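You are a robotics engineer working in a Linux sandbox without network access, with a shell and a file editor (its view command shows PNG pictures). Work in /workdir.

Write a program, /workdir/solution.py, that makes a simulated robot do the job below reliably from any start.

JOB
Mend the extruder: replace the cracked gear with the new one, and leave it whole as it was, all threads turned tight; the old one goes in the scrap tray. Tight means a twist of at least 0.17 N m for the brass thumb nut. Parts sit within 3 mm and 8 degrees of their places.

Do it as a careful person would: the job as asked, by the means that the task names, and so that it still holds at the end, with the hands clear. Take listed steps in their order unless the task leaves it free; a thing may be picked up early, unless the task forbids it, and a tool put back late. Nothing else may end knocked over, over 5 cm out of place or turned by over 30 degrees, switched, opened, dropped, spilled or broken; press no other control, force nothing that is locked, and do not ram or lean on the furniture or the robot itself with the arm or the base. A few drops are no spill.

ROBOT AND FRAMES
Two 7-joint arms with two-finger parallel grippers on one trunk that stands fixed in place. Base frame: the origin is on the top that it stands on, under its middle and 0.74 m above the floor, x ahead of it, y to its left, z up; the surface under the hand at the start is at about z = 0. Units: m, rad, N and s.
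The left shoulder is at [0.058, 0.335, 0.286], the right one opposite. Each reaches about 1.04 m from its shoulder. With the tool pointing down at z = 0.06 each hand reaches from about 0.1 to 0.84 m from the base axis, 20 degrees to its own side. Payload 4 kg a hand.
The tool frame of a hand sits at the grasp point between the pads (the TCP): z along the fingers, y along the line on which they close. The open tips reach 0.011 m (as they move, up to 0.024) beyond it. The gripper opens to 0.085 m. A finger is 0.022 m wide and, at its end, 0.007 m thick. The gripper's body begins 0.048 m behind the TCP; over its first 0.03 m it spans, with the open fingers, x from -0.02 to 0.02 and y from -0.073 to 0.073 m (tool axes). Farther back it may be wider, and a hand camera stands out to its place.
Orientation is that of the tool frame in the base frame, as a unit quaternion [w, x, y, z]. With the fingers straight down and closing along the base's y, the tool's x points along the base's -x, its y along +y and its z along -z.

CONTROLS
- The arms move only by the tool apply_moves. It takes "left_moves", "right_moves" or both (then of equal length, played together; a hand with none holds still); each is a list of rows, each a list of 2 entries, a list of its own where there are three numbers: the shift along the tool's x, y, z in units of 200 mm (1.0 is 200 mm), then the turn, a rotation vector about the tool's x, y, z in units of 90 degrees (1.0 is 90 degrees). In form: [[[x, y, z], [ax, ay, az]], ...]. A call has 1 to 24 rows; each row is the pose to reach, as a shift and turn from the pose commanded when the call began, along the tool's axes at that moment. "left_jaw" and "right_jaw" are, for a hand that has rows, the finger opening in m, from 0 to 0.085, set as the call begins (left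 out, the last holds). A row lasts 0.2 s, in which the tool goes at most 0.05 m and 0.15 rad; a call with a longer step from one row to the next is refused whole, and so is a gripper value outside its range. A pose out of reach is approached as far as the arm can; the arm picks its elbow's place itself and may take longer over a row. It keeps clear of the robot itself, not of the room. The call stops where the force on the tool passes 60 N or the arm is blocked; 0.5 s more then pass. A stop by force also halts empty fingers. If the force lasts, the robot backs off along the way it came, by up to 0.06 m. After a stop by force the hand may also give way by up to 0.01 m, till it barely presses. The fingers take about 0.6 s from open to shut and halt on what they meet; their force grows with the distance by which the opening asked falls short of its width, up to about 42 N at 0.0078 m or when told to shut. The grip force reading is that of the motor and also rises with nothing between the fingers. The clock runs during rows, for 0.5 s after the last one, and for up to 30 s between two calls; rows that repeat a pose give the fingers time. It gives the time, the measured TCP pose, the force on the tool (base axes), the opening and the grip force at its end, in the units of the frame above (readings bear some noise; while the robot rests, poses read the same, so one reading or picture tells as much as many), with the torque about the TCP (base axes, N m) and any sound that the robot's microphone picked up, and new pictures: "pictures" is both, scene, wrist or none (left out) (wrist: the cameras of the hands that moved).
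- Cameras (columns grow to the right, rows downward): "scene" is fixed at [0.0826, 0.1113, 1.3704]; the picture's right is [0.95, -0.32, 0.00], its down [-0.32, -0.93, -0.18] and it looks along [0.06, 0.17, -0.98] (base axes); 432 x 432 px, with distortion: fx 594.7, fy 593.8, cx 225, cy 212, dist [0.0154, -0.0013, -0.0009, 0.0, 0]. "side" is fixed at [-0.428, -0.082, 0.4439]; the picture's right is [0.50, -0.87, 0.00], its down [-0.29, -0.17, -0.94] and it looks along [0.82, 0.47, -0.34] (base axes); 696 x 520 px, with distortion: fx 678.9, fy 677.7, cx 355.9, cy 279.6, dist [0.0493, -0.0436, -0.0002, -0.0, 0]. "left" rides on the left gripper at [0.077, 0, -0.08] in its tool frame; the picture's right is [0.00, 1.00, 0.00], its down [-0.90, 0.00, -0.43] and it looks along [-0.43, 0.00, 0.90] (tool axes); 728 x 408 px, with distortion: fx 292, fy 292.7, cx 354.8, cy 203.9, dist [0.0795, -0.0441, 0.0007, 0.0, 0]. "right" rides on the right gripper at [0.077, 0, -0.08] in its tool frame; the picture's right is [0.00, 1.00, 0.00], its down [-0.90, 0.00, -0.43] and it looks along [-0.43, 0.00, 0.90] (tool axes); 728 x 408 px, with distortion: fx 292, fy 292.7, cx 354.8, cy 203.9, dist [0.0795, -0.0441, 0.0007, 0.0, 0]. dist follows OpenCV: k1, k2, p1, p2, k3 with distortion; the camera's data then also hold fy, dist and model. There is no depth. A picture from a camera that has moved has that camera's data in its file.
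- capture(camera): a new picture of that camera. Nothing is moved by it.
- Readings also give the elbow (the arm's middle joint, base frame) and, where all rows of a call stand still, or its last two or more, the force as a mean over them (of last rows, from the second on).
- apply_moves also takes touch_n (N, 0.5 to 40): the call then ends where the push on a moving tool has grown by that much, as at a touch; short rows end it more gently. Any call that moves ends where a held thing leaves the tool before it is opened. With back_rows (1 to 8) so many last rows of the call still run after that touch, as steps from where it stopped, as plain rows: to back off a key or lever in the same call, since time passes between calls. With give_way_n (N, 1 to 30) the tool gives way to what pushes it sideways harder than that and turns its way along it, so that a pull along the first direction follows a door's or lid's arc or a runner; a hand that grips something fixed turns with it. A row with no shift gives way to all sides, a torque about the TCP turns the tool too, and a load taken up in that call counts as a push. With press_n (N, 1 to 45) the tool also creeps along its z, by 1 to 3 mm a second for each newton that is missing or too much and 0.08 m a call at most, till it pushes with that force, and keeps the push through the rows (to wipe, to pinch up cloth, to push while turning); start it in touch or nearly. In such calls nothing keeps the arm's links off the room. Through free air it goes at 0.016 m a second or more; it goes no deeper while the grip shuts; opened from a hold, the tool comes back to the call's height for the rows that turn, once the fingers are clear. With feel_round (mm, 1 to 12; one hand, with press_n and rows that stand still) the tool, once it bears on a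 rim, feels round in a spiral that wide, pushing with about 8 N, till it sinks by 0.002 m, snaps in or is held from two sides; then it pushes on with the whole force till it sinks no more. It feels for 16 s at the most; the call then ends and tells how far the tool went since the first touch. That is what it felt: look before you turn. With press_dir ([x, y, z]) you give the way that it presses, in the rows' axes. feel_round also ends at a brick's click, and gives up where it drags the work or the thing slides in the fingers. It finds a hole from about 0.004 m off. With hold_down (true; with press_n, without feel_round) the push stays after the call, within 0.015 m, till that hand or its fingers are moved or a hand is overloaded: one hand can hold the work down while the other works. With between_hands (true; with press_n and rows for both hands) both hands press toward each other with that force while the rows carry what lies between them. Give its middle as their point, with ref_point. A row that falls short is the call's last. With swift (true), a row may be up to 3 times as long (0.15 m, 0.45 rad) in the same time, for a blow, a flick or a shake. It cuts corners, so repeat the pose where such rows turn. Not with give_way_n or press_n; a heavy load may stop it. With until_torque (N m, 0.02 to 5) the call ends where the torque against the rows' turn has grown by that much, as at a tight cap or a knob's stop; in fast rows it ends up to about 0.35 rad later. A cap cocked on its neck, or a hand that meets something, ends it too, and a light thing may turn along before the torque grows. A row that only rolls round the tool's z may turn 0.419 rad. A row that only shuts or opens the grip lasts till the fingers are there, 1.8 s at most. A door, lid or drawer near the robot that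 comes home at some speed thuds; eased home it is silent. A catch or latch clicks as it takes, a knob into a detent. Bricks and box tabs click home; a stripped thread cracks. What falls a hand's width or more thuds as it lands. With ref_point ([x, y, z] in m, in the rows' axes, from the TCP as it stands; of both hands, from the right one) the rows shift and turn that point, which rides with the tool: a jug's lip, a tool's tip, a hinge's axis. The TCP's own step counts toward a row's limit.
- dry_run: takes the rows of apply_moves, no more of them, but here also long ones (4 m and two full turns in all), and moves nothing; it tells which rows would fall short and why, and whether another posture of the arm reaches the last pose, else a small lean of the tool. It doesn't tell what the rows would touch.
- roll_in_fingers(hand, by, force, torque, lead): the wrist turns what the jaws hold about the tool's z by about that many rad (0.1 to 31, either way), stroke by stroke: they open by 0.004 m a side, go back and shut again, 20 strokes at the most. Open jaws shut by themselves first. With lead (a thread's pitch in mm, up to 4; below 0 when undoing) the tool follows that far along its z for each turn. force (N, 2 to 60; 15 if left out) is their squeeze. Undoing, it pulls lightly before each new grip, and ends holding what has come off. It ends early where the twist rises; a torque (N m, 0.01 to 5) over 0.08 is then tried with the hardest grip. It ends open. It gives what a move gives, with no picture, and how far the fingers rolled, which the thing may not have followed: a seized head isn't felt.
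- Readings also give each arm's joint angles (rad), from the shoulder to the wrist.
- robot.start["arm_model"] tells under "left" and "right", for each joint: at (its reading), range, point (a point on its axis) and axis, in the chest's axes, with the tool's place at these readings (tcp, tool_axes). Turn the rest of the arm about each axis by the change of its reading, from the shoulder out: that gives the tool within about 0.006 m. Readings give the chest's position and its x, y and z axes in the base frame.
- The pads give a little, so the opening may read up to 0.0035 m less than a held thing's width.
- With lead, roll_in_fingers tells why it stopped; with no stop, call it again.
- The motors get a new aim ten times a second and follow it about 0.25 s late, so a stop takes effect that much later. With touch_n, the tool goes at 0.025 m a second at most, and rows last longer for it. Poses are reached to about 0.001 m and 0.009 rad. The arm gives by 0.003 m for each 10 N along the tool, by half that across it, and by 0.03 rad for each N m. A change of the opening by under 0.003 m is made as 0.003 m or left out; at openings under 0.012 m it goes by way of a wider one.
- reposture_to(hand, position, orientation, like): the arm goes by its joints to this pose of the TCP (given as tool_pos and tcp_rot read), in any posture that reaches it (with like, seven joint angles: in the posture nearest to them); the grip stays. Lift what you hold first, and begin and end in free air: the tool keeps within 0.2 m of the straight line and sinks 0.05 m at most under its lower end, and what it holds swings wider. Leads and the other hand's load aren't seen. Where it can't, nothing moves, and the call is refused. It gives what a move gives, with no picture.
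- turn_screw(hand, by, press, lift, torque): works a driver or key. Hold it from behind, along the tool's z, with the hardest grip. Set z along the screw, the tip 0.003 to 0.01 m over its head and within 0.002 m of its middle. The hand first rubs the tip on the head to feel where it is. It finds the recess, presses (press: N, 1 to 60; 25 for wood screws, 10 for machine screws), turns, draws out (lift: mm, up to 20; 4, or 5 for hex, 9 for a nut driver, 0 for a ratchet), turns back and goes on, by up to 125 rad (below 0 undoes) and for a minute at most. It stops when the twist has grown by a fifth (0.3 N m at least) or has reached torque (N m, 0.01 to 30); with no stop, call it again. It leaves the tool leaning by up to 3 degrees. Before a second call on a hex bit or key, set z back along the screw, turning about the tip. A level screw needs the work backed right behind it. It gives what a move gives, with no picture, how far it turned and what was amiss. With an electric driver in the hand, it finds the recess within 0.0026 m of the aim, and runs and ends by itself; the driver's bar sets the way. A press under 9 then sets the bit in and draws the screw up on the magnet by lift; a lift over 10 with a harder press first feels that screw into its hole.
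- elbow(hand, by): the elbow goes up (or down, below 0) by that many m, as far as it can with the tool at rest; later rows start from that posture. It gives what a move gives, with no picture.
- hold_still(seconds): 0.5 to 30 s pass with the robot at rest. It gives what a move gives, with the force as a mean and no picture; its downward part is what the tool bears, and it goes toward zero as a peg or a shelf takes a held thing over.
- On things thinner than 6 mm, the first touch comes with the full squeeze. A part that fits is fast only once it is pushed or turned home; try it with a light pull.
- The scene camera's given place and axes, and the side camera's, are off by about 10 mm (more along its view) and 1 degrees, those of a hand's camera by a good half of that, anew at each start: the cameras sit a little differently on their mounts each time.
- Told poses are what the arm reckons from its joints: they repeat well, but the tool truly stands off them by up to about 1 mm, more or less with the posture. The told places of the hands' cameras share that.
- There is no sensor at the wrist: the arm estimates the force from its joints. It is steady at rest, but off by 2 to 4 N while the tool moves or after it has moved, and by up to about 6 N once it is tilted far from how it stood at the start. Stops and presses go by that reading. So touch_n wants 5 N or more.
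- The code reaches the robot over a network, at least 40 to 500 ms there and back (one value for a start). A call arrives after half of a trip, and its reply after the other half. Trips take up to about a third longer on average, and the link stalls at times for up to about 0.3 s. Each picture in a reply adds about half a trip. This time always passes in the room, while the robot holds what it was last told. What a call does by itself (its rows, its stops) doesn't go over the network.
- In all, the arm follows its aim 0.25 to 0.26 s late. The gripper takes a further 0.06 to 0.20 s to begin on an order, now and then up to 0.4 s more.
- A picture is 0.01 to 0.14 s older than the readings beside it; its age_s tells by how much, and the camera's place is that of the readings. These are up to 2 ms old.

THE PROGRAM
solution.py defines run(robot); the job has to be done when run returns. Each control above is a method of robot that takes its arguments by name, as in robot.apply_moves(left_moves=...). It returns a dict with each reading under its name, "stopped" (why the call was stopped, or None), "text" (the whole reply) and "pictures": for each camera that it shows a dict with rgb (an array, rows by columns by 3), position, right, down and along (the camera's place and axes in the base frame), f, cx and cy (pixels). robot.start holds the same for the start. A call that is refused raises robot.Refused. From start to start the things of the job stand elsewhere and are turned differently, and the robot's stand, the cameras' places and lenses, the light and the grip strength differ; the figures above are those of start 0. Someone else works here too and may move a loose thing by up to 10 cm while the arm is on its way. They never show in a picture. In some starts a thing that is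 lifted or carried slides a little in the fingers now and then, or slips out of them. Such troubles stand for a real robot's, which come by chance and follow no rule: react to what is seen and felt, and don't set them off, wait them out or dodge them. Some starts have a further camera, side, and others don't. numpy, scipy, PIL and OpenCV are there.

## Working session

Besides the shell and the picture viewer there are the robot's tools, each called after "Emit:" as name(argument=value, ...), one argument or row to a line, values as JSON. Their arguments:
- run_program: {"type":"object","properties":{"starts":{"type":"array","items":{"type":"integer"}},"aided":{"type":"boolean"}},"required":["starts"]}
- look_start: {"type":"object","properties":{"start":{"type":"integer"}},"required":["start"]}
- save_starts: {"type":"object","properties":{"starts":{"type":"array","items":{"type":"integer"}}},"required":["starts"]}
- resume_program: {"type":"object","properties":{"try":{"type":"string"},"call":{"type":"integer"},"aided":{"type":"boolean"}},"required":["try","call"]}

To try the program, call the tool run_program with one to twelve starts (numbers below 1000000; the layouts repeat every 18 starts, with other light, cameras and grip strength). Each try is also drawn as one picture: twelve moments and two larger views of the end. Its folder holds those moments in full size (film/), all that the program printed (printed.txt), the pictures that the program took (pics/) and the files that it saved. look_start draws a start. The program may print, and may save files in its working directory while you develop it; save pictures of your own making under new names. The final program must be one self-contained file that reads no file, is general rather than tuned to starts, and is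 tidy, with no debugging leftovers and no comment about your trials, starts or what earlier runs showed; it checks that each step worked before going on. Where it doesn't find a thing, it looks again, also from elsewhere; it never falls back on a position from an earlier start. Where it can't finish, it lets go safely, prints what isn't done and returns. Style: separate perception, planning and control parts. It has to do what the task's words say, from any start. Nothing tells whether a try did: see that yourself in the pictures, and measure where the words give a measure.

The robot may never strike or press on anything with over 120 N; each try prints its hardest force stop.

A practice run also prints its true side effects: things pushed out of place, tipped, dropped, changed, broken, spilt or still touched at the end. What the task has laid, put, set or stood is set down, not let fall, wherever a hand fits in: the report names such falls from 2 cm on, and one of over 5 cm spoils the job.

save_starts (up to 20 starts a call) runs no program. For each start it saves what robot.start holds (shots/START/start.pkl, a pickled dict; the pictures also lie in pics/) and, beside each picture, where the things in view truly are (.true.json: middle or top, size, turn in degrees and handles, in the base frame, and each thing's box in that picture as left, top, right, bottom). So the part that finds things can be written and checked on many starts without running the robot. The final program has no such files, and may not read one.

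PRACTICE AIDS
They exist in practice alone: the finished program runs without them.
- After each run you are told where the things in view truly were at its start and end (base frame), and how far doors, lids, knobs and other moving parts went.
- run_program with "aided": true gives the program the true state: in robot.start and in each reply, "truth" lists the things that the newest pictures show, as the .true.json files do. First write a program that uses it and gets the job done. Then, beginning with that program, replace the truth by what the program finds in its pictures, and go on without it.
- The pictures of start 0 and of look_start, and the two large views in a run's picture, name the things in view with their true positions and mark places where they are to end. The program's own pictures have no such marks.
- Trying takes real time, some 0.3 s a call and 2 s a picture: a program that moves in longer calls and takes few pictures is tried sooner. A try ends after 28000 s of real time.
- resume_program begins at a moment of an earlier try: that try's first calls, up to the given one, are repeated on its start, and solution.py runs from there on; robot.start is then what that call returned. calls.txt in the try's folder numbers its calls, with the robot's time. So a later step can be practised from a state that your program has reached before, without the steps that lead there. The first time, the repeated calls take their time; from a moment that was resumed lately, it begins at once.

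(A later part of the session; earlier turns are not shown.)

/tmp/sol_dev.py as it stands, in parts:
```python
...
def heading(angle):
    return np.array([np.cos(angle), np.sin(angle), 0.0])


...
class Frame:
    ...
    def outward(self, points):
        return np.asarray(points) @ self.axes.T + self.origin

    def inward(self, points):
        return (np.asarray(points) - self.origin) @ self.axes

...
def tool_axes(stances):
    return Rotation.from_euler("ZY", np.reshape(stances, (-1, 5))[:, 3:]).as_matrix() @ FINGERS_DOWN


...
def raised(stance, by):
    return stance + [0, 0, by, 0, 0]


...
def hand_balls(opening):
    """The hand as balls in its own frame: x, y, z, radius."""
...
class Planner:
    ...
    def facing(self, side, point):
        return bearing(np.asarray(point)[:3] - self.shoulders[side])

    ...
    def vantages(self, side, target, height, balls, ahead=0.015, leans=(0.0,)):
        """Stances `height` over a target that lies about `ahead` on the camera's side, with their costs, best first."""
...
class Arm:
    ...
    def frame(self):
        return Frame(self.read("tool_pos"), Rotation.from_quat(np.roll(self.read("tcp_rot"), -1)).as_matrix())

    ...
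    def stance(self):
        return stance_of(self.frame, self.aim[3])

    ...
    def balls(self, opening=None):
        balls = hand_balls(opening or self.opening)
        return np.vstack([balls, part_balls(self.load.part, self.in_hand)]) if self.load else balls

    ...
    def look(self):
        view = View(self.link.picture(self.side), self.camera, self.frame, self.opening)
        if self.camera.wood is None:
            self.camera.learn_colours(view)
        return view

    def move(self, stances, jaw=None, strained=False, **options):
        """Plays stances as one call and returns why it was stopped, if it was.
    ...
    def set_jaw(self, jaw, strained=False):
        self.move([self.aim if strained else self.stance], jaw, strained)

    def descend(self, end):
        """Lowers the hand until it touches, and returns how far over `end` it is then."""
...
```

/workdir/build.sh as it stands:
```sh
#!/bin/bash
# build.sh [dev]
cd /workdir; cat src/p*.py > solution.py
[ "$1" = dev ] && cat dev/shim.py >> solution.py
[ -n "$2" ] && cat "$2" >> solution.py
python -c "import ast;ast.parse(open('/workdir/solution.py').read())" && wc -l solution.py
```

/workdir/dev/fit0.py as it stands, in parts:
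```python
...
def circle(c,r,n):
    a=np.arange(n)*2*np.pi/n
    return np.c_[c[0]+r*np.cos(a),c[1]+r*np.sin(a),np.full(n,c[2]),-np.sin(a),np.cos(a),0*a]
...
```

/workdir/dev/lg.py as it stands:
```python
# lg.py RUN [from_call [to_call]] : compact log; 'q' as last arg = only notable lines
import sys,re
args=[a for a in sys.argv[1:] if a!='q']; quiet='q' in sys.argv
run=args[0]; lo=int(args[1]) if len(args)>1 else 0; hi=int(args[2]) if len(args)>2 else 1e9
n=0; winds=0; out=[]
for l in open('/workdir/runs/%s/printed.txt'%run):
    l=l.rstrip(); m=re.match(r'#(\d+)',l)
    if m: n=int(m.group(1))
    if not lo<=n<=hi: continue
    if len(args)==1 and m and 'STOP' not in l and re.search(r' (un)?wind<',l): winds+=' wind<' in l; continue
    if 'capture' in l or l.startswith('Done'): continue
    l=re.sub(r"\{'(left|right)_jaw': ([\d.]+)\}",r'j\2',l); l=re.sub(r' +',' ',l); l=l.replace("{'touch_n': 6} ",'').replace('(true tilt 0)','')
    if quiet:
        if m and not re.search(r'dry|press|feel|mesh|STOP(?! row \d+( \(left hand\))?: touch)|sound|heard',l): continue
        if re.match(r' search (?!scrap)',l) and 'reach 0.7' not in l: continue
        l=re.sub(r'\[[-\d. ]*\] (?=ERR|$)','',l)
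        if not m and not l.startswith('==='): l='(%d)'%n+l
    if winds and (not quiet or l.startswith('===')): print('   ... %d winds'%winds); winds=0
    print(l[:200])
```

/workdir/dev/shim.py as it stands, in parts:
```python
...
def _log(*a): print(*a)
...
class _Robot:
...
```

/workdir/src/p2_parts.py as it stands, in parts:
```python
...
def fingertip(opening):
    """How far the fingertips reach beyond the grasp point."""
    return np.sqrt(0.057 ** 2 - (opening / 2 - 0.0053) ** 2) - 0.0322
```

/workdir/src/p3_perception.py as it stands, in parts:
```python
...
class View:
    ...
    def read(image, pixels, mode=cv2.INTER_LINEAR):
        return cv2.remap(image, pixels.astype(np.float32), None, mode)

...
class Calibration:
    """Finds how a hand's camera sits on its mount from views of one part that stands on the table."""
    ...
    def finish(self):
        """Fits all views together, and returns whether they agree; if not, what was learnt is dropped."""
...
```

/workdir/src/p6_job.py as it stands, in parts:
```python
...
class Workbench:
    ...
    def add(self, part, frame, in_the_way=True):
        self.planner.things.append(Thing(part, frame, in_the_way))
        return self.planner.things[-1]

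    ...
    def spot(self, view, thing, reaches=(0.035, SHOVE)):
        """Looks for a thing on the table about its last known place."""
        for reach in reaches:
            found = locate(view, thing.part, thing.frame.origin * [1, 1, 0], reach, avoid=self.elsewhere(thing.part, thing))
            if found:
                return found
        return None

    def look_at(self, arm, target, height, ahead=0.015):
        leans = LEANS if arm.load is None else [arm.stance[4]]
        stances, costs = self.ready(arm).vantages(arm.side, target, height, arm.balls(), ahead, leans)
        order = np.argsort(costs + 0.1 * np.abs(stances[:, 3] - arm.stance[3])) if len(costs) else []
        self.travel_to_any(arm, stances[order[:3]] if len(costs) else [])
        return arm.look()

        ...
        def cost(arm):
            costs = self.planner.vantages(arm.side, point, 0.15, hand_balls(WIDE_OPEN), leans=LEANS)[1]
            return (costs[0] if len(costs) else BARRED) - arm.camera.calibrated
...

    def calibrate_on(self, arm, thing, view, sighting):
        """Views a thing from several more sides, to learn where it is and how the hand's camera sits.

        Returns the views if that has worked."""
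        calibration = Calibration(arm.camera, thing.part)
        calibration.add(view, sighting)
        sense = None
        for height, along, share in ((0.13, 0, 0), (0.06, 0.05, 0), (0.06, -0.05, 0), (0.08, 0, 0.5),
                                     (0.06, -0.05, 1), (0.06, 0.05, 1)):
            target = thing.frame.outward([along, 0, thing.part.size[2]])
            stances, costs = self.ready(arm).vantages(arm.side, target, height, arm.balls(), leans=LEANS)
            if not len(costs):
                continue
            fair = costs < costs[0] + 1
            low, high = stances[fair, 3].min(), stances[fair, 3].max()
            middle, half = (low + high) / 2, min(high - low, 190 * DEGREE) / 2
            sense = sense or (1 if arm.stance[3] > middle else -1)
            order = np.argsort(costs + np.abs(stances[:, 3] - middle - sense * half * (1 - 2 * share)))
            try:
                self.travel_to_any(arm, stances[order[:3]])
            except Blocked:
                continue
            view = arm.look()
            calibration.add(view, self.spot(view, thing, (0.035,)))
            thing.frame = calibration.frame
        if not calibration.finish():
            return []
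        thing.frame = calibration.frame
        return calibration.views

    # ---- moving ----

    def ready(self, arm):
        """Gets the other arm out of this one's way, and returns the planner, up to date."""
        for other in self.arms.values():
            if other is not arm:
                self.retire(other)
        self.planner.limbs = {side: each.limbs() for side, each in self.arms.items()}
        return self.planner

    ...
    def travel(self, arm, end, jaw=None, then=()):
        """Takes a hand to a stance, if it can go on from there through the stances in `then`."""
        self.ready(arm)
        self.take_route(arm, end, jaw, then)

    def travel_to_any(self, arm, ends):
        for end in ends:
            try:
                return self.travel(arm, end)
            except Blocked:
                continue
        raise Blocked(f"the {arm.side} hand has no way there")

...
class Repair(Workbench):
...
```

Emit:
resume_program(
  try="018_start14",
  call=82,
  aided=true,
)

```text
start 14: the program crashed; ended at 180 s after 1 calls; force stops 0; side effects: ex nut0 is still touched; picture: runs/019_start14/film.png
truly, at the start (base frame, m): gear middle [0.193, 0.335, 0.013], turned 122.0 degrees; idler bridge middle [0.111, 0.221, 0.055], turned -138.0 degrees; brass thumb nut middle [0.153, 0.258, 0.078], turned -138.0 degrees; brass thumb nut middle [0.07, 0.183, 0.078], turned -138.0 degrees; cracked gear middle [0.106, 0.215, 0.052], turned -138.0 degrees; tray top [0.462, 0.517, 0.004], turned -111.0 degrees; leaflet middle [0.443, 0.073, 0.133], turned -130.0 degrees; scrap tray middle [0.462, 0.517, 0.015], turned -111.0 degrees
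truly, at the end (base frame, m): gear middle [0.193, 0.335, 0.013], turned 122.0 degrees; idler bridge middle [0.111, 0.221, 0.055], turned -138.0 degrees; brass thumb nut middle [0.191, 0.121, 0.043], turned 71.0 degrees; brass thumb nut middle [0.07, 0.183, 0.078], turned -138.0 degrees; cracked gear middle [0.106, 0.215, 0.052], turned -138.0 degrees; tray top [0.462, 0.517, 0.004], turned -111.0 degrees; leaflet middle [0.443, 0.073, 0.133], turned -130.0 degrees
Traceback (most recent call last):
  File "solution.py", line 6, in run
    shot('start')
    ~~~~^^^^^^^^^
  File "solution.py", line 5, in shot
    print(tag, r['right_tool_pos'], r['right_opening'], r['right_force'], [(t['centre'], t['yaw'], t['tilt']) for t in r['truth'] if 'nut' in t['name']])
               ~^^^^^^^^^^^^^^^^^^
KeyError: 'right_tool_pos'
```

```bash
cd /workdir && cat > solution.py <<'EOF'
import numpy as np, pickle
def run(robot):
    def shot(tag, r):
        print(tag, r['t'], r['right_tool_pos'], r['right_opening'], r['right_gripper_force'], r['right_force'], [(t['centre'], t['yaw'], t['tilt']) for t in r.get('truth', []) if 'nut' in t['name']][:1])
    for k in range(10):
        r = robot.apply_moves(right_moves=[[[0, 0, 0.004 / 0.2], [0, 0, 0]]], touch_n=6, pictures='wrist')
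        shot('%d %s' % (k, r['stopped']), r)
        if r['stopped']: break
EOF
```

```text
(no output)
```

Emit:
resume_program(
  try="018_start14",
  call=82,
  aided=true,
)

```text
start 14: the program ran to its end; ended at 193 s after 10 calls; force stops 0; side effects: ex nut0 is still touched; picture: runs/020_start14/film.png
truly, at the start (base frame, m): gear middle [0.193, 0.335, 0.013], turned 122.0 degrees; idler bridge middle [0.111, 0.221, 0.055], turned -138.0 degrees; brass thumb nut middle [0.153, 0.258, 0.078], turned -138.0 degrees; brass thumb nut middle [0.07, 0.183, 0.078], turned -138.0 degrees; cracked gear middle [0.106, 0.215, 0.052], turned -138.0 degrees; tray top [0.462, 0.517, 0.004], turned -111.0 degrees; leaflet middle [0.443, 0.073, 0.133], turned -130.0 degrees; scrap tray middle [0.462, 0.517, 0.015], turned -111.0 degrees
truly, at the end (base frame, m): gear middle [0.193, 0.335, 0.013], turned 122.0 degrees; idler bridge middle [0.111, 0.221, 0.055], turned -138.0 degrees; brass thumb nut middle [0.191, 0.12, 0.007], turned 71.0 degrees; brass thumb nut middle [0.07, 0.183, 0.078], turned -138.0 degrees; cracked gear middle [0.106, 0.215, 0.052], turned -138.0 degrees; tray top [0.462, 0.517, 0.004], turned -111.0 degrees; leaflet middle [0.443, 0.073, 0.133], turned -130.0 degrees
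0 None 180.7 [0.1907, 0.1201, 0.0596] 0.0241 36.5 [0.7, 0.8, 0.6] [([0.191, 0.121, 0.039], 71.0, 0)]
1 None 182.0 [0.1906, 0.1201, 0.0548] 0.0241 37.0 [-0.3, 0.1, 1.4] [([0.191, 0.121, 0.034], 71.0, 0)]
2 None 183.3 [0.1905, 0.1204, 0.0516] 0.0241 36.6 [0.5, 0.1, -0.7] [([0.191, 0.121, 0.031], 71.0, 0)]
3 None 184.6 [0.1905, 0.1204, 0.0468] 0.0241 37.0 [-0.8, 0.2, -0.4] [([0.191, 0.121, 0.026], 71.0, 0)]
4 None 186.1 [0.1905, 0.12, 0.0429] 0.0241 36.7 [-1.7, 0.9, -0.8] [([0.191, 0.12, 0.022], 71.0, 0)]
5 None 187.4 [0.1905, 0.1199, 0.0396] 0.0241 37.0 [-0.8, 0.9, -1.0] [([0.191, 0.12, 0.019], 71.0, 0)]
6 None 188.7 [0.1903, 0.1194, 0.0354] 0.0241 36.8 [0.1, 0.4, -0.2] [([0.191, 0.12, 0.014], 71.0, 0)]
7 None 190.0 [0.1904, 0.1197, 0.0313] 0.0241 36.6 [-0.5, -1.0, 0.2] [([0.191, 0.12, 0.01], 71.0, 0)]
8 None 191.3 [0.1908, 0.1201, 0.0277] 0.0241 37.1 [0.4, -1.4, 2.5] [([0.191, 0.121, 0.007], 71.0, 0)]
9 stopped in row 1 (right hand): the force on the tool changed by as much as was asked; the commanded pose now lies on the row's line, as far along as the tool got 192.8 [0.1908, 0.12, 0.0277] 0.0241 36.6 [0.1, -1.3, 1.4] [([0.191, 0.12, 0.007], 71.0, 0)]
```

```bash
cd /workdir && head -c 1500 runs/018_start14/calls.txt | head -5; cat > solution.py <<'EOF'
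import numpy as np, pickle
from scipy.spatial.transform import Rotation
def run(robot):
    def shot(tag, r):
        R = Rotation.from_quat(np.roll(r['right_tcp_rot'], -1)).as_matrix()
        ts = [t for t in r.get('truth', []) if 'nut' in t['name']]
        t = min(ts, key=lambda t: np.linalg.norm(np.subtract(t['centre'], r['right_tool_pos']))) if ts else None
        print(tag, r['t'], r['right_tool_pos'], r['right_opening'], r['right_gripper_force'], *((((np.subtract(t['centre'], r['right_tool_pos']) @ R) * 1000).round(1), t['centre'], t['yaw'], t['tilt']) if t else ()), r['text'][-100:] if r['stopped'] else '')
        return t
    for k in range(40):
        s = 1 if k % 2 else -1
        rows = [[[0, 0.03 * np.sin(j * np.pi / 4) / 0.2, -0.02 * (1 - np.cos(j * np.pi / 4)) / 0.2], [0, 0, 0]] for j in range(1, 17)]
        r = robot.apply_moves(right_moves=rows, pictures='wrist')
        shot('%d %s' % (k, r['stopped']), r)
        if r['right_opening'] < 0.02: break
    for k in range(3):
        shot('after', robot.apply_moves(right_moves=[[[0, 0, -0.03 / 0.2], [0, 0, 0]]], pictures='wrist'))
EOF
```

```text
1 0.9 s apply_moves
2 2.0 s apply_moves
3 2.4 s capture
4 4.2 s dry_run
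5 7.8 s apply_moves
```

Emit:
resume_program(
  try="018_start14",
  call=82,
  aided=true,
)

```text
start 14: the program ran to its end; ended at 225 s after 13 calls; force stops 0; side effects: none; picture: runs/021_start14/film.png
truly, at the start (base frame, m): gear middle [0.193, 0.335, 0.013], turned 122.0 degrees; idler bridge middle [0.111, 0.221, 0.055], turned -138.0 degrees; brass thumb nut middle [0.153, 0.258, 0.078], turned -138.0 degrees; brass thumb nut middle [0.07, 0.183, 0.078], turned -138.0 degrees; cracked gear middle [0.106, 0.215, 0.052], turned -138.0 degrees; tray top [0.462, 0.517, 0.004], turned -111.0 degrees; leaflet middle [0.443, 0.073, 0.133], turned -130.0 degrees; scrap tray middle [0.462, 0.517, 0.015], turned -111.0 degrees
truly, at the end (base frame, m): gear middle [0.193, 0.335, 0.013], turned 122.0 degrees; idler bridge middle [0.111, 0.221, 0.055], turned -138.0 degrees; brass thumb nut middle [0.19, 0.099, 0.007], turned 73.0 degrees; brass thumb nut middle [0.07, 0.183, 0.078], turned -138.0 degrees; cracked gear middle [0.106, 0.215, 0.052], turned -138.0 degrees; tray top [0.462, 0.517, 0.004], turned -111.0 degrees; leaflet middle [0.443, 0.073, 0.133], turned -130.0 degrees
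0 None 183.7 [0.1911, 0.12, 0.0631] 0.0241 36.5 [-0.   1.1 21.1] [0.191, 0.121, 0.042] 71.0 0 
1 None 188.0 [0.1902, 0.1196, 0.0624] 0.0241 37.0 [-0.9  0.5 20.4] [0.191, 0.12, 0.042] 71.0 0 
2 None 192.3 [0.19, 0.1197, 0.0625] 0.0241 36.4 [-0.1  0.4 20.5] [0.19, 0.12, 0.042] 71.0 0 
3 None 196.6 [0.1903, 0.1195, 0.0623] 0.0241 36.5 [-0.8  0.6 20.3] [0.191, 0.12, 0.042] 71.0 0 
4 None 200.9 [0.1899, 0.1196, 0.0628] 0.0241 36.6 [-0.2  0.5 20.8] [0.19, 0.12, 0.042] 71.0 0 
5 None 205.2 [0.1906, 0.12, 0.0632] 0.0241 36.3 [-0.5  1.1 21.2] [0.191, 0.121, 0.042] 71.0 0 
6 None 209.5 [0.1905, 0.1204, 0.0627] 0.0241 37.2 [-0.6  0.7 20.7] [0.191, 0.121, 0.042] 71.0 0 
7 None 213.8 [0.1899, 0.1203, 0.0631] 0.0241 37.1 [-0.2  0.8 21.1] [0.19, 0.121, 0.042] 71.0 0 
8 None 218.1 [0.1901, 0.1203, 0.0632] 0.0241 36.7 [-1.   0.8 21.2] [0.191, 0.121, 0.042] 71.0 0 
9 stopped in row 9 (right hand): the held thing left the tool; the commanded pose is now the measured one 220.8 [0.1912, 0.1355, 0.0679] 0.0 29.3 [  0.2 -36.1  61.1] [0.19, 0.099, 0.007] 73.0 0 pped in row 9 (right hand): the held thing left the tool; the commanded pose is now the measured one
after 222.3 [0.1914, 0.1357, 0.0981] 0.0 29.5 [  0.3 -36.5  91.2] [0.19, 0.099, 0.007] 73.0 0 
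after 223.8 [0.1918, 0.1363, 0.1278] 0.0 29.6 [  0.5 -37.1 120.9] [0.19, 0.099, 0.007] 73.0 0 
after 225.0 [0.1917, 0.1363, 0.1576] 0.0 29.8 [122.   44.9  80.2] [0.07, 0.183, 0.078] -138.0 0
```

```bash
cd /workdir
python dev/lg.py 018_start6 q | cut -c1-170 | sed -n '9,200p'
```

```text
(28) locate extruder 0.59 ERR [ 0.4 -0.6 0.1] yaw -0.4 
(28) calibrate True 7 [ 1.8 -4. -3.6 4.7 -0.7 10.4] [0.0664 0.1567 0. ] -133.3401575841123 ERR [ 0.4 -0.3 -0. ] yaw -0.3  [0.69 0.76 0.64 0.74 0.74 0.75 0.62]
(28) search new gear reach 0.7 score 0.69 ERR [-1.1 0.9 0. ] yaw -0.0 
(28) search new gear reach 0.7 score 0.69 ERR [-0.8 0.6 0. ] yaw -0.0 
(28) search new gear reach 0.7 score 0.87 ERR [-1.1 0. 0. ] yaw -0.0 
(28) search scrap tray reach 0.7 score 1.00 ERR [-4.8 -1.1 0. ] yaw 85.4 
(28) search scrap tray reach 0.7 score 1.00 ERR [-5.1 -0.5 0. ] yaw 85.4 
(28) search scrap tray reach 0.7 score 0.70 ERR [-5.5 -4. 0. ] yaw 1.5 
=== step 1 begins after call 28
#33 dry find_stroke<take_nut_off | right hand would fall short: row 18, 19 (row 18: the arm would meet the other arm; short by 0.0 m and 0.07 rad; no clear posture reache
#34 dry find_stroke<take_nut_off | right hand would fall short: row 17 (row 17: the arm would meet the other arm; short by 0.0 m and 0.052 rad; no clear posture reaches t
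(34) stroke lean 0 from -95 to 59
(66) hold thumb nut 0.71 moved [0.9 1.1 0. ] in hand ERR [0.4 0.7 1.6] yaw -0.0 
   ... 15 winds
=== step 2 begins after call 76
(78) stroke lean 0 from -50 to 146
(108) hold thumb nut 0.76 moved [-0.8 1. 0. ] in hand ERR [-1. 0.7 0.7] yaw 0.0 
   ... 12 winds
=== step 3 begins after call 117
(120) locate idler bridge NONE
(124) hold idler bridge 0.46 moved [ 0.5 -0.2 0. ] in hand ERR [-0. 0.5 -0. ] yaw -0.3 
=== step 4 begins after call 132
(136) locate cracked gear 0.81 ERR [ 0.1 -0. 0. ] yaw -0.3 
(140) hold cracked gear 0.57 moved [0.2 0.9 0. ] in hand ERR [ 0.5 0.8 -0. ] yaw -0.6 
(144) search scrap tray reach 0.13 score 1.00 ERR [-0.1 1.6 0. ] yaw -0.5 
(153) search scrap tray reach 0.13 score 0.87 ERR [-4.9 -0.7 -0. ] yaw 1.2 
=== step 5 begins after call 153
(156) locate new gear 0.79 ERR [-0.1 -0.1 0. ] yaw 0.5 
(160) hold new gear 0.58 moved [-0.2 -0. 0. ] in hand ERR [-0.4 0.7 -0. ] yaw -0.3 
(170) locate new gear 0.74 ERR [ 0.5 -0.1 0. ] yaw 0.6 
(174) hold new gear 0.50 moved [ 0.1 -0.3 0. ] in hand ERR [-0.3 0.5 -0. ] yaw -0.1 
(178) in hand new gear 0.52 change [-0.2 -0.1 -0.4] tilt 0.1 ERR [ 0.2 -0.2 0.3] yaw 0.4 
#182 t349.4 r press<mesh<put_on n5 {'press_n': 5} p[0.0603 0.1506 0.0861] y47.9 l0.3 o0.0137 g34 F[-1.6, -3.2, 5.0] q7 -0.88
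#183 t350.9 r press<mesh<put_on n5 {'press_n': 5} p[0.0604 0.1503 0.0826] y50.8 l0.0 o0.0137 g34 F[-0.1, -3.5, 1.3] q7 -0.84
#184 t352.5 r press<mesh<put_on n5 {'press_n': 5} p[0.0604 0.1506 0.0786] y50.8 l-0.0 o0.0137 g34 F[0.2, -0.6, 0.8] q7 -0.85
=== step 6 begins after call 186
(190) locate idler bridge 0.78 ERR [-0.5 -0.5 -0. ] yaw -0.3 
(194) hold idler bridge 0.60 moved [-0.1 -0.3 0. ] in hand ERR [ 0.2 -0.8 0. ] yaw -0.3 
(199) in hand idler bridge 0.85 change [ 0.2 0.1 -0.6] tilt 0.3 ERR [-0.4 0.8 -0.2] yaw -0.1 
=== step 7 begins after call 203
(206) locate thumb nut 0.71 ERR [ 0.6 -0.1 0. ] yaw -0.0 
(210) hold thumb nut 0.73 moved [-0.1 0.2 0. ] in hand ERR [0.5 0.2 0. ] yaw -0.0 
(214) in hand thumb nut 0.56 change [-0.1 -0.4 0. ] tilt 0.2 ERR [-0.2 0. 0.5] yaw -0.0 
(246) flute 6.4 q 0.57 true -69.0 z 0.079 err 7.9
(246) flute -1.4 q 0.73 true -69.0 z 0.079 err 0.1
(253) flute -1.5 q 0.71 true -70.0 z 0.079 err 1.0
(253) flute -2.3 q 0.74 true -70.0 z 0.079 err 0.2
(258) flute -1.5 q 0.70 true -70.0 z 0.079 err 1.0
(258) flute 4.5 q 0.36 true -70.0 z 0.079 err 7.0
(265) flute -2.3 q 0.71 true -71.0 z 0.079 err 1.2
(265) flute 9.3 q 0.59 true -71.0 z 0.079 err -9.7
(272) flute -2.6 q 0.64 true -71.0 z 0.079 err 0.9
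(272) flute -3.7 q 0.71 true -71.0 z 0.079 err -0.2
(277) flute -2.9 q 0.67 true -71.0 z 0.079 err 0.6
(277) flute -4.0 q 0.74 true -71.0 z 0.079 err -0.5
   ... 15 winds
=== step 8 begins after call 279
(282) locate thumb nut 0.77 ERR [ 0. -0.2 0. ] yaw -0.0 
(286) hold thumb nut 0.73 moved [ 0.1 -0.2 0. ] in hand ERR [ 0.5 -0.6 0. ] yaw -0.0 
(290) in hand thumb nut 0.76 change [-0.1 0.1 0.1] tilt 0.4 ERR [-0. -0.4 0.1] yaw 0.0 
(328) flute 0.6 q 0.64 true -98.0 z 0.078 err 8.6
(328) flute -7.9 q 0.63 true -98.0 z 0.078 err 0.1
(335) flute -7.5 q 0.47 true -99.0 z 0.078 err 1.5
(335) flute -8.6 q 0.73 true -99.0 z 0.078 err 0.4
(340) flute -8.9 q 0.55 true -99.0 z 0.078 err 0.1
(340) flute -9.2 q 0.70 true -99.0 z 0.078 err -0.2
(344)real 914 s, cpu 18 s, calls 344, pictures 50
```

```bash
cd /workdir && python dev/lg.py 018_start12 q | cut -c1-150 | grep -v "locate extruder" | sed -n '1,200p'
```

```text
=== step 0 begins after call 0
(3) search extruder reach 0.7 score 0.50 ERR [-16.1 -20.5 0. ] yaw -179.3 
#17 dry travel<travel_to_any<calibrate_on | right hand would fall short: row 3 (row 3: the arm would meet the other arm; short by 0.004 m and 0.0 rad;
(17) TROUBLE Blocked the right hand has no way there
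(29) calibrate True 7 [ -5. -4.2 -1.4 -11.1 6.2 -0.3] [0.0854 0.1836 0. ] -136.21435265283446 ERR [ 0.4 0.6 -0. ] yaw -0.2  [0.8 0.78 0.67 0.71 0.81 0
(29) search new gear reach 0.7 score 0.99 ERR [-2. 9.5 0. ] yaw 4.0 
(29) search new gear reach 0.7 score 0.99 ERR [-2. 9.5 0. ] yaw 4.0 
(29) search new gear reach 0.7 score 0.98 ERR [-2. 9.5 0. ] yaw 4.0 
(29) search scrap tray reach 0.7 score 1.00 [0.3956 0.5502 0. ]
(29) search scrap tray reach 0.7 score 1.00 [0.3959 0.5501 0. ]
(29) search scrap tray reach 0.7 score 0.48 [0.4185 0.5423 0. ]
=== step 1 begins after call 29
#34 dry find_stroke<take_nut_off | right hand would fall short: row 17, 18, 19 (row 17: the arm would meet the other arm; short by 0.0 m and 0.122 rad
#35 dry find_stroke<take_nut_off | right hand would fall short: row 16 (row 16: the arm would meet the other arm; short by 0.0 m and 0.07 rad; no clea
(35) stroke lean 0 from -97 to 55
(67) hold thumb nut 0.67 moved [0.6 1.1 0. ] in hand ERR [0.7 0.2 1.6] yaw 0.0 
   ... 15 winds
=== step 2 begins after call 77
(79) stroke lean 0 from -48 to 148
(109) hold thumb nut 0.83 moved [-0.3 0.2 0. ] in hand ERR [-0.3 0.1 0.7] yaw 0.0 (true tilt 1)
   ... 12 winds
=== step 3 begins after call 118
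(121) locate idler bridge NONE
(125) hold idler bridge 0.47 moved [-0.1 -0.4 0. ] in hand ERR [ 0.3 0.1 -0. ] yaw -0.4 
=== step 4 begins after call 132
(135) locate cracked gear 0.75 ERR [ 0.5 -0.2 -0. ] yaw -0.4 
(139) hold cracked gear 0.49 moved [-0. 0.3 0. ] in hand ERR [ 0.4 0.6 -0. ] yaw -2.2 (true tilt 1)
(151) locate cracked gear 0.79 ERR [-0.3 -2.2 5.6] yaw 0.8 
(154) locate cracked gear 0.84 ERR [-0.8 -2.8 0.7] yaw 0.8 
(157) locate cracked gear NONE
(160) locate cracked gear 0.61 ERR [-0.7 -3.8 -0.3] yaw 0.3 
(163) locate cracked gear 0.81 ERR [0.4 1.7 1.3] yaw 0.7 
(167) locate cracked gear 0.80 ERR [-0.4 0.2 3.9] yaw 0.5 
(170) locate cracked gear NONE
(170) calibrate True 7 [-0.2 -4.1 3. 1.3 4.3 7.5] [0.3209 0.3079 0. ] 53.49039735239821 ERR [-0.1 -0.1 -0. ] yaw 0.5  [0.8 0.87 0.75 0.58 0.78 0.84 0.
(174) locate cracked gear 0.81 ERR [-0.3 -0. -0. ] yaw 0.8 
(178) hold cracked gear 0.57 moved [-0.1 -0.2 0. ] in hand ERR [-0.4 -0.3 0. ] yaw -0.1 
(182) search scrap tray reach 0.13 score 0.71 ERR [2.1 2.6 0. ] yaw 7.5 
(191) search scrap tray reach 0.13 score 1.00 ERR [-0.7 -0.4 0. ] yaw -2.8 
=== step 5 begins after call 191
(194) locate new gear 0.80 ERR [ 0.4 -0.2 0. ] yaw 0.3 
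(198) hold new gear 0.63 moved [-0.4 0.4 0. ] in hand ERR [0. 0.2 0. ] yaw -0.8 
(210) locate new gear 0.75 ERR [ 0.5 -0.6 -0. ] yaw -0.5 
(214) hold new gear 0.49 moved [-0. 0.1 0. ] in hand ERR [ 0. -0.5 0. ] yaw -0.2 
(218) in hand new gear 0.58 change [ 0.1 0.3 -0.2] tilt 0.2 ERR [0.5 0.1 0.3] yaw -0.5 
#222 t412.9 r press<mesh<put_on n5 {'press_n': 5} p[0.0794 0.1778 0.0879] y145.3 l-0.2 o0.0133 g45 F[-1.0, -3.9, 4.1] q7 0.80
#223 t414.5 r press<mesh<put_on n5 {'press_n': 5} p[0.0798 0.178 0.0857] y142.1 l-0.6 o0.0133 g45 F[-1.3, -4.4, 3.6] q7 0.76
#224 t416.2 r press<mesh<put_on n5 {'press_n': 5} p[0.0793 0.1779 0.081 ] y139.3 l-0.7 o0.0130 g45 F[-3.4, -2.0, 0.9] q7 0.72
#225 t417.8 r press<mesh<put_on n5 {'press_n': 5} p[0.0794 0.1781 0.0783] y139.3 l-0.5 o0.0130 g44 F[-3.3, -2.9, 4.1] q7 0.72
=== step 6 begins after call 227
(230) locate idler bridge 0.89 ERR [ 0.2 -0.4 -0. ] yaw -0.2 
(234) hold idler bridge 0.64 moved [-0.1 0.2 0. ] in hand ERR [ 0. -0. 0.] yaw -0.2 
(238) in hand idler bridge 0.82 change [-0.6 0.8 -0.8] tilt 0.4 ERR [ 0.4 -0.3 -0.4] yaw -0.5 
=== step 7 begins after call 242
(245) locate thumb nut 0.73 ERR [ 0.1 -0. 0. ] yaw 0.0 
(249) hold thumb nut 0.73 moved [-0.2 0.6 0. ] in hand ERR [ 0.2 0.1 -0. ] yaw -0.0 (true tilt 1)
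(253) in hand thumb nut 0.78 change [ 0.4 -0.4 0.1] tilt 0.3 ERR [ 0.4 0.5 -0.8] yaw 0.0 (true tilt 1)
(285) flute -4.4 q 0.73 true -40.0 z 0.079 err -9.4
(285) flute 9.4 q 0.47 true -40.0 z 0.079 err 4.4
#291 t574.0 r tighten<put_nut_on n7 {'until_torque': 0.55} p[0.0452 0.1444 0.0989] y-33.6 l0.0 o0.0241 g45 F[1.7, -0.6, 1.1] q7 -2.00 STOP row 5: the 
(296) flute 4.2 q 0.73 true -41.0 z 0.079 err 0.2
(296) flute 9.5 q 0.55 true -41.0 z 0.079 err 5.5
(303) flute 4.0 q 0.69 true -42.0 z 0.079 err 1.0
(303) flute 2.6 q 0.68 true -42.0 z 0.079 err -0.4
(308) flute 3.1 q 0.70 true -42.0 z 0.079 err 0.1
(308) flute 1.8 q 0.68 true -42.0 z 0.079 err -1.2
   ... 14 winds
=== step 8 begins after call 310
(313) locate thumb nut 0.86 ERR [-0.2 -0.3 0. ] yaw -0.0 
(317) hold thumb nut 0.78 moved [ 0.2 -0. 0. ] in hand ERR [ 1. -0.3 -0. ] yaw 0.0 
(321) in hand thumb nut 0.72 change [-0.1 0.3 0. ] tilt 0.2 ERR [ 1. -1.1 0. ] yaw 0.0 
#359 t730.7 r tighten<put_nut_on n7 {'until_torque': 0.55} p[0.1259 0.2223 0.0993] y-91.9 l-0.1 o0.0238 g45 F[-0.8, -0.6, -1.7] q7 -2.81 STOP row 7: t
(364) flute -7.2 q 0.75 true -168.0 z 0.078 err 3.3
(364) flute -9.9 q 0.59 true -168.0 z 0.078 err 0.6
(368)real 940 s, cpu 22 s, calls 368, pictures 53
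```

```bash
cd /workdir && python - <<'EOF'
p='src/p6_job.py'; s=open(p).read()
a=s.index('    def calibrate_on('); b=s.index('    # ---- moving ----')
s=s[:a]+'''    def circle(self, arm, plan):
        """Yields views from several sides.

        Each entry of the plan is a target, a height over it, and how far round the hand is to be, from 0 to 1."""
        sense = None
        for target, height, share in plan:
            stances, costs = self.ready(arm).vantages(arm.side, target, height, arm.balls(), leans=LEANS)
            if not len(costs):
                continue
            fair = costs < costs[0] + 1
            low, high = stances[fair, 3].min(), stances[fair, 3].max()
            middle, half = (low + high) / 2, min(high - low, 190 * DEGREE) / 2
            sense = sense or (1 if arm.stance[3] > middle else -1)
            order = np.argsort(costs + np.abs(stances[:, 3] - middle - sense * half * (1 - 2 * share)))
            try:
                self.travel_to_any(arm, stances[order[:3]])
            except Blocked:
                continue
            yield arm.look()

    def calibrate_on(self, arm, thing, view, sighting):
        """Views a thing from several more sides, to learn where it is and how the hand's camera sits.

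        Returns the views if that has worked."""
        calibration = Calibration(arm.camera, thing.part)
        calibration.add(view, sighting)
        plan = ((0, 0.13, 0), (0.05, 0.06, 0), (-0.05, 0.06, 0), (0, 0.08, 0.5), (-0.05, 0.06, 1), (0.05, 0.06, 1))
        for view in self.circle(arm, [(thing.frame.outward([x, 0, thing.part.size[2]]), *rest) for x, *rest in plan]):
            calibration.add(view, self.spot(view, thing, (0.035,)))
            thing.frame = calibration.frame
        if not calibration.finish():
            return []
        thing.frame = calibration.frame
        return calibration.views

'''+s[b:]
open(p,'w').write(s)
EOF
cat > dev/drop.py <<'EOF'

# ---- drop probe ----
def _probe(robot):
    rep = Repair(robot); arm = rep.worker; rng = np.random.default_rng(SEED); ex = rep.extruder.frame
    _S['n'] = 0
    def true(name, near):
        ts = [t for t in _S['truth'] if t['name'] == name]
        return min(ts, key=lambda t: np.linalg.norm(np.subtract(t['centre'], near))) if ts else None
    def choose(point, yaw0, period, opening, lean=0.0):
        rep.planner.limbs = {s: [] for s in rep.arms}
        yaws = rep.planner.yaws('right', point) if yaw0 is None else np.array([y for y in yaw0 + period * np.arange(-6, 7) if abs(y - rep.planner.facing('right', point)) < np.pi])
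        st = np.array([[*point, y, lean] for y in yaws]); c = rep.planner.cost('right', st, hand_balls(opening), [rep.extruder]) + rng.uniform(0, .3, len(st))
        return st[np.argsort(c)[:3]]
    def pick(name, at):
        rep.look_at(arm, np.array(at), 0.12); t = true(name, at)
        if t is None: return None
        c = np.array(t['centre']); kind = name.split()[-1]; flat = t['tilt'] < 8
        for attempt in range(2):
            opening = dict(nut=0.045, gear=0.03 if flat else 0.075, bridge=0.06)[kind]
            low = max(t['foot_top_z'][0], 0) + dict(nut=0.003, gear=0.0145 if flat else 0.004, bridge=0.015)[kind]
            width = dict(nut=0.024, gear=0.014 if flat else 0.056, bridge=0.036)[kind]
            point = np.r_[c[:2], low + fingertip(width)]
            for st in choose(point, t['yaw'] * DEGREE if kind == 'bridge' else None, np.pi, opening):
                try: rep.travel(arm, np.r_[st[:2], 0.15, st[3:]], opening, then=[st])
                except Blocked: continue
                arm.go([raised(st, 0.035)]); arm.descend(st); arm.set_jaw(0.0); got = arm.opening > 0.006
                if got: arm.look()
                arm.go([np.r_[st[:2], 0.16, st[3:]]])
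                if got and arm.opening > 0.006: return arm.frame.inward(c + (0.16 - st[2]) * UP)
                break
            rep.look_at(arm, c, 0.12); t = true(name, c); c = np.array(t['centre'])
        return None
    places = dict(PLACES(rep))
    for k, (name, mode) in enumerate(PLAN):
        try:
            kind = name.split()[-1]
            offset = pick(name, places[name])
            if offset is None: _log('SAMPLE', k, name, 'not picked'); continue
            arm.look()
            half = dict(nut=0.007, gear=0.013, bridge=0.017)[kind]
            if mode == 'ex':
                x = dict(nut=rng.choice(STUD_X), gear=SHAFT_X, bridge=0)[kind]; r = rng.uniform(0.003, dict(nut=0.025, gear=0.05, bridge=0.05)[kind])
                goal = ex.outward([x, 0, 0.09 + half + rng.uniform(0, 0.025)]) + r * heading(rng.uniform(0, 7)); lean = 0.0
            else:
                goal = TABLE + np.r_[rng.uniform(-.02, .02, 2), rng.uniform(0.05, 0.11)]; lean = rng.choice([-1, 1]) * mode * DEGREE
            st = choose(goal, ex.yaw if kind == 'bridge' else None, np.pi, arm.opening, lean)[0]; st[:3] = goal - tool_axes(st)[0] @ offset
            rep.travel(arm, raised(st, 0.03)); arm.go([st])
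            v = rng.uniform(0, 0.02) * heading(rng.uniform(0, 7))
            arm.move([st + np.r_[j * v, 0, 0] for j in (1, 2, 2, 2, 2)], arm.opening + 0.012); arm.go([raised(arm.stance, 0.05)], 0.085)
            rep.look_at(arm, goal * [1, 1, 0], 0.22); first = _S['n']; t = true(name, goal)
            if t is None: _log('SAMPLE', k, name, 'lost'); continue
            places[name] = c = np.array(t['centre']); ns = [first]
            for view in rep.circle(arm, [(c, max(0.07, 0.125 - c[2]), share) for share in (0, 0.5, 1)]): ns.append(_S['n'])
            _log('SAMPLE', k, name, mode, 'views', ns, 'from', (ex.inward(goal) * 1000).round(), 'to', (ex.inward(c) * 1000).round(), 'tilt', t['tilt'], 'yaw', t['yaw'])
        except Trouble as e:
            _log('SAMPLE', k, name, 'trouble', e)
            try: arm.go([raised(arm.stance, 0.06)])
            except Trouble: pass
def run(robot):
    try: _probe(_Robot(robot))
    finally: _log('real %.0f s' % (_time.time() - _S['t0']))
EOF
grep -h "=== step" runs/018_start12/printed.txt runs/018_start7/printed.txt runs/017_start5/printed.txt; grep "set_jaw<release<set_down" runs/018_start6/printed.txt runs/018_start7/printed.txt | cut -c1-150
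```

```text
=== step 0 begins after call 0
=== step 1 begins after call 29
=== step 2 begins after call 77
=== step 3 begins after call 118
=== step 4 begins after call 132
=== step 5 begins after call 191
=== step 6 begins after call 227
=== step 7 begins after call 242
=== step 8 begins after call 310
=== step 0 begins after call 0
=== step 1 begins after call 29
=== step 2 begins after call 70
=== step 0 begins after call 0
=== step 1 begins after call 25
=== step 2 begins after call 69
=== step 3 begins after call 110
=== step 4 begins after call 124
=== step 5 begins after call 144
=== step 6 begins after call 162
=== step 7 begins after call 178
=== step 8 begins after call 227
runs/018_start6/printed.txt:#75 t146.3 r set_jaw<release<set_down n1 {'right_jaw': 0.035} p[-0.0931  0.1161  0.0282] y64.2 l0.1 o0.0353 g0 F[0.4, -0.4
runs/018_start6/printed.txt:#116 t259.6 r set_jaw<release<set_down n1 {'right_jaw': 0.035} p[-0.0349  0.2168  0.0281] y-35.2 l0.1 o0.0353 g0 F[-0.7, -
runs/018_start6/printed.txt:#131 t284.3 r set_jaw<release<set_down n1 {'right_jaw': 0.047} p[-0.1532  0.097   0.044 ] y-90.2 l-0.2 o0.0468 g0 F[-0.9, 
runs/018_start6/printed.txt:#149 t312.4 r set_jaw<release<set_down n1 {'right_jaw': 0.025} p[0.2936 0.3437 0.0448] y41.0 l-9.6 o0.0248 g0 F[-1.2, -0.9
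runs/018_start6/printed.txt:#166 t330.6 r set_jaw<release<set_down n1 {'right_jaw': 0.025} p[0.185  0.3294 0.0413] y-25.0 l9.6 o0.0248 g0 F[-1.0, -0.4
runs/018_start7/printed.txt:#69 t171.8 r set_jaw<release<set_down n1 {'right_jaw': 0.035} p[0.2093 0.19   0.028 ] y-1.1 l-0.3 o0.0348 g0 F[-1.4, -0.2,
```

View /workdir/runs/018_start6/film.png

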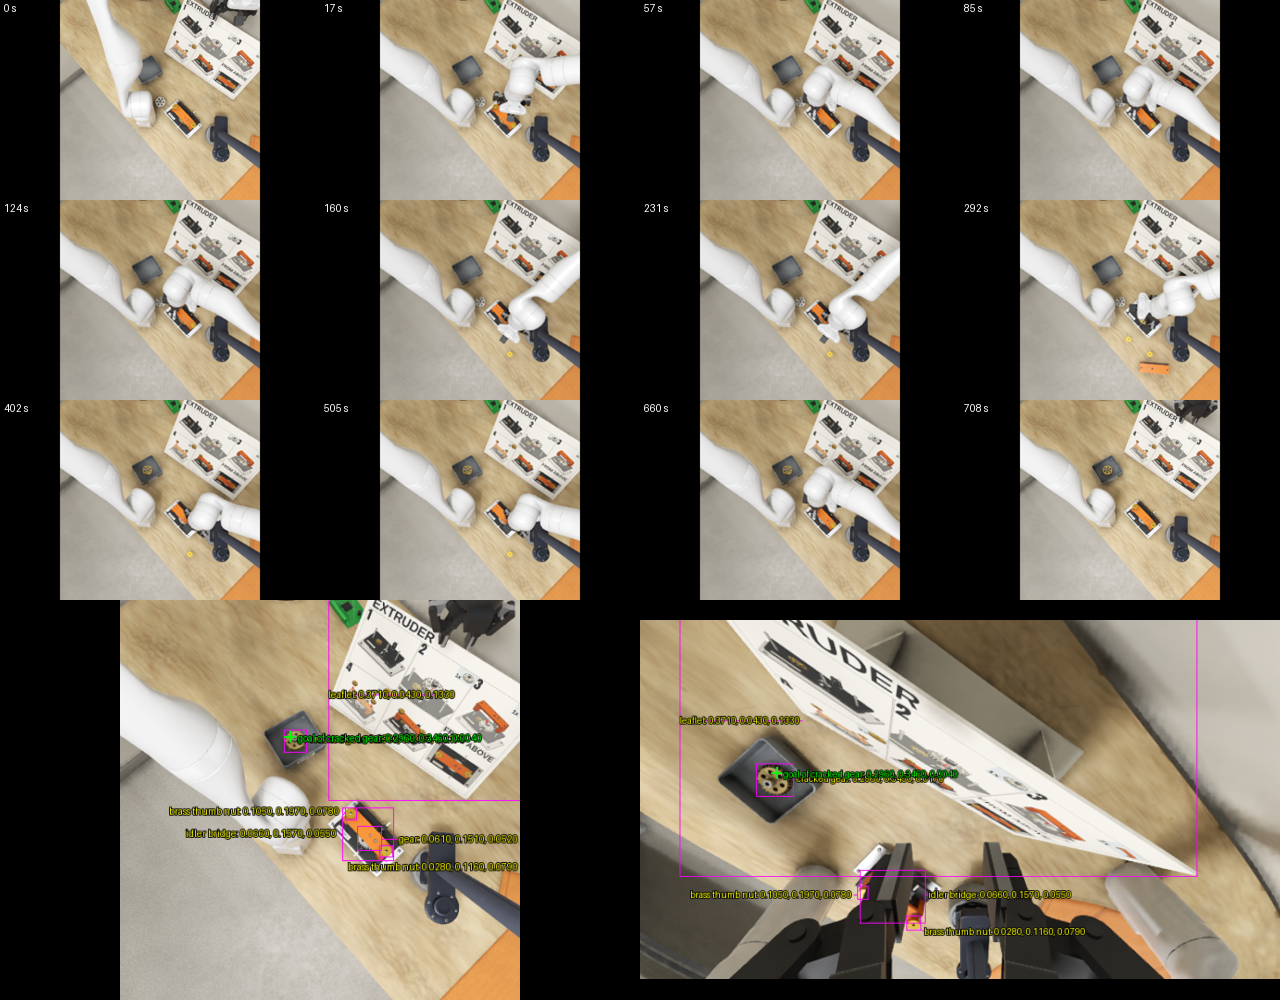

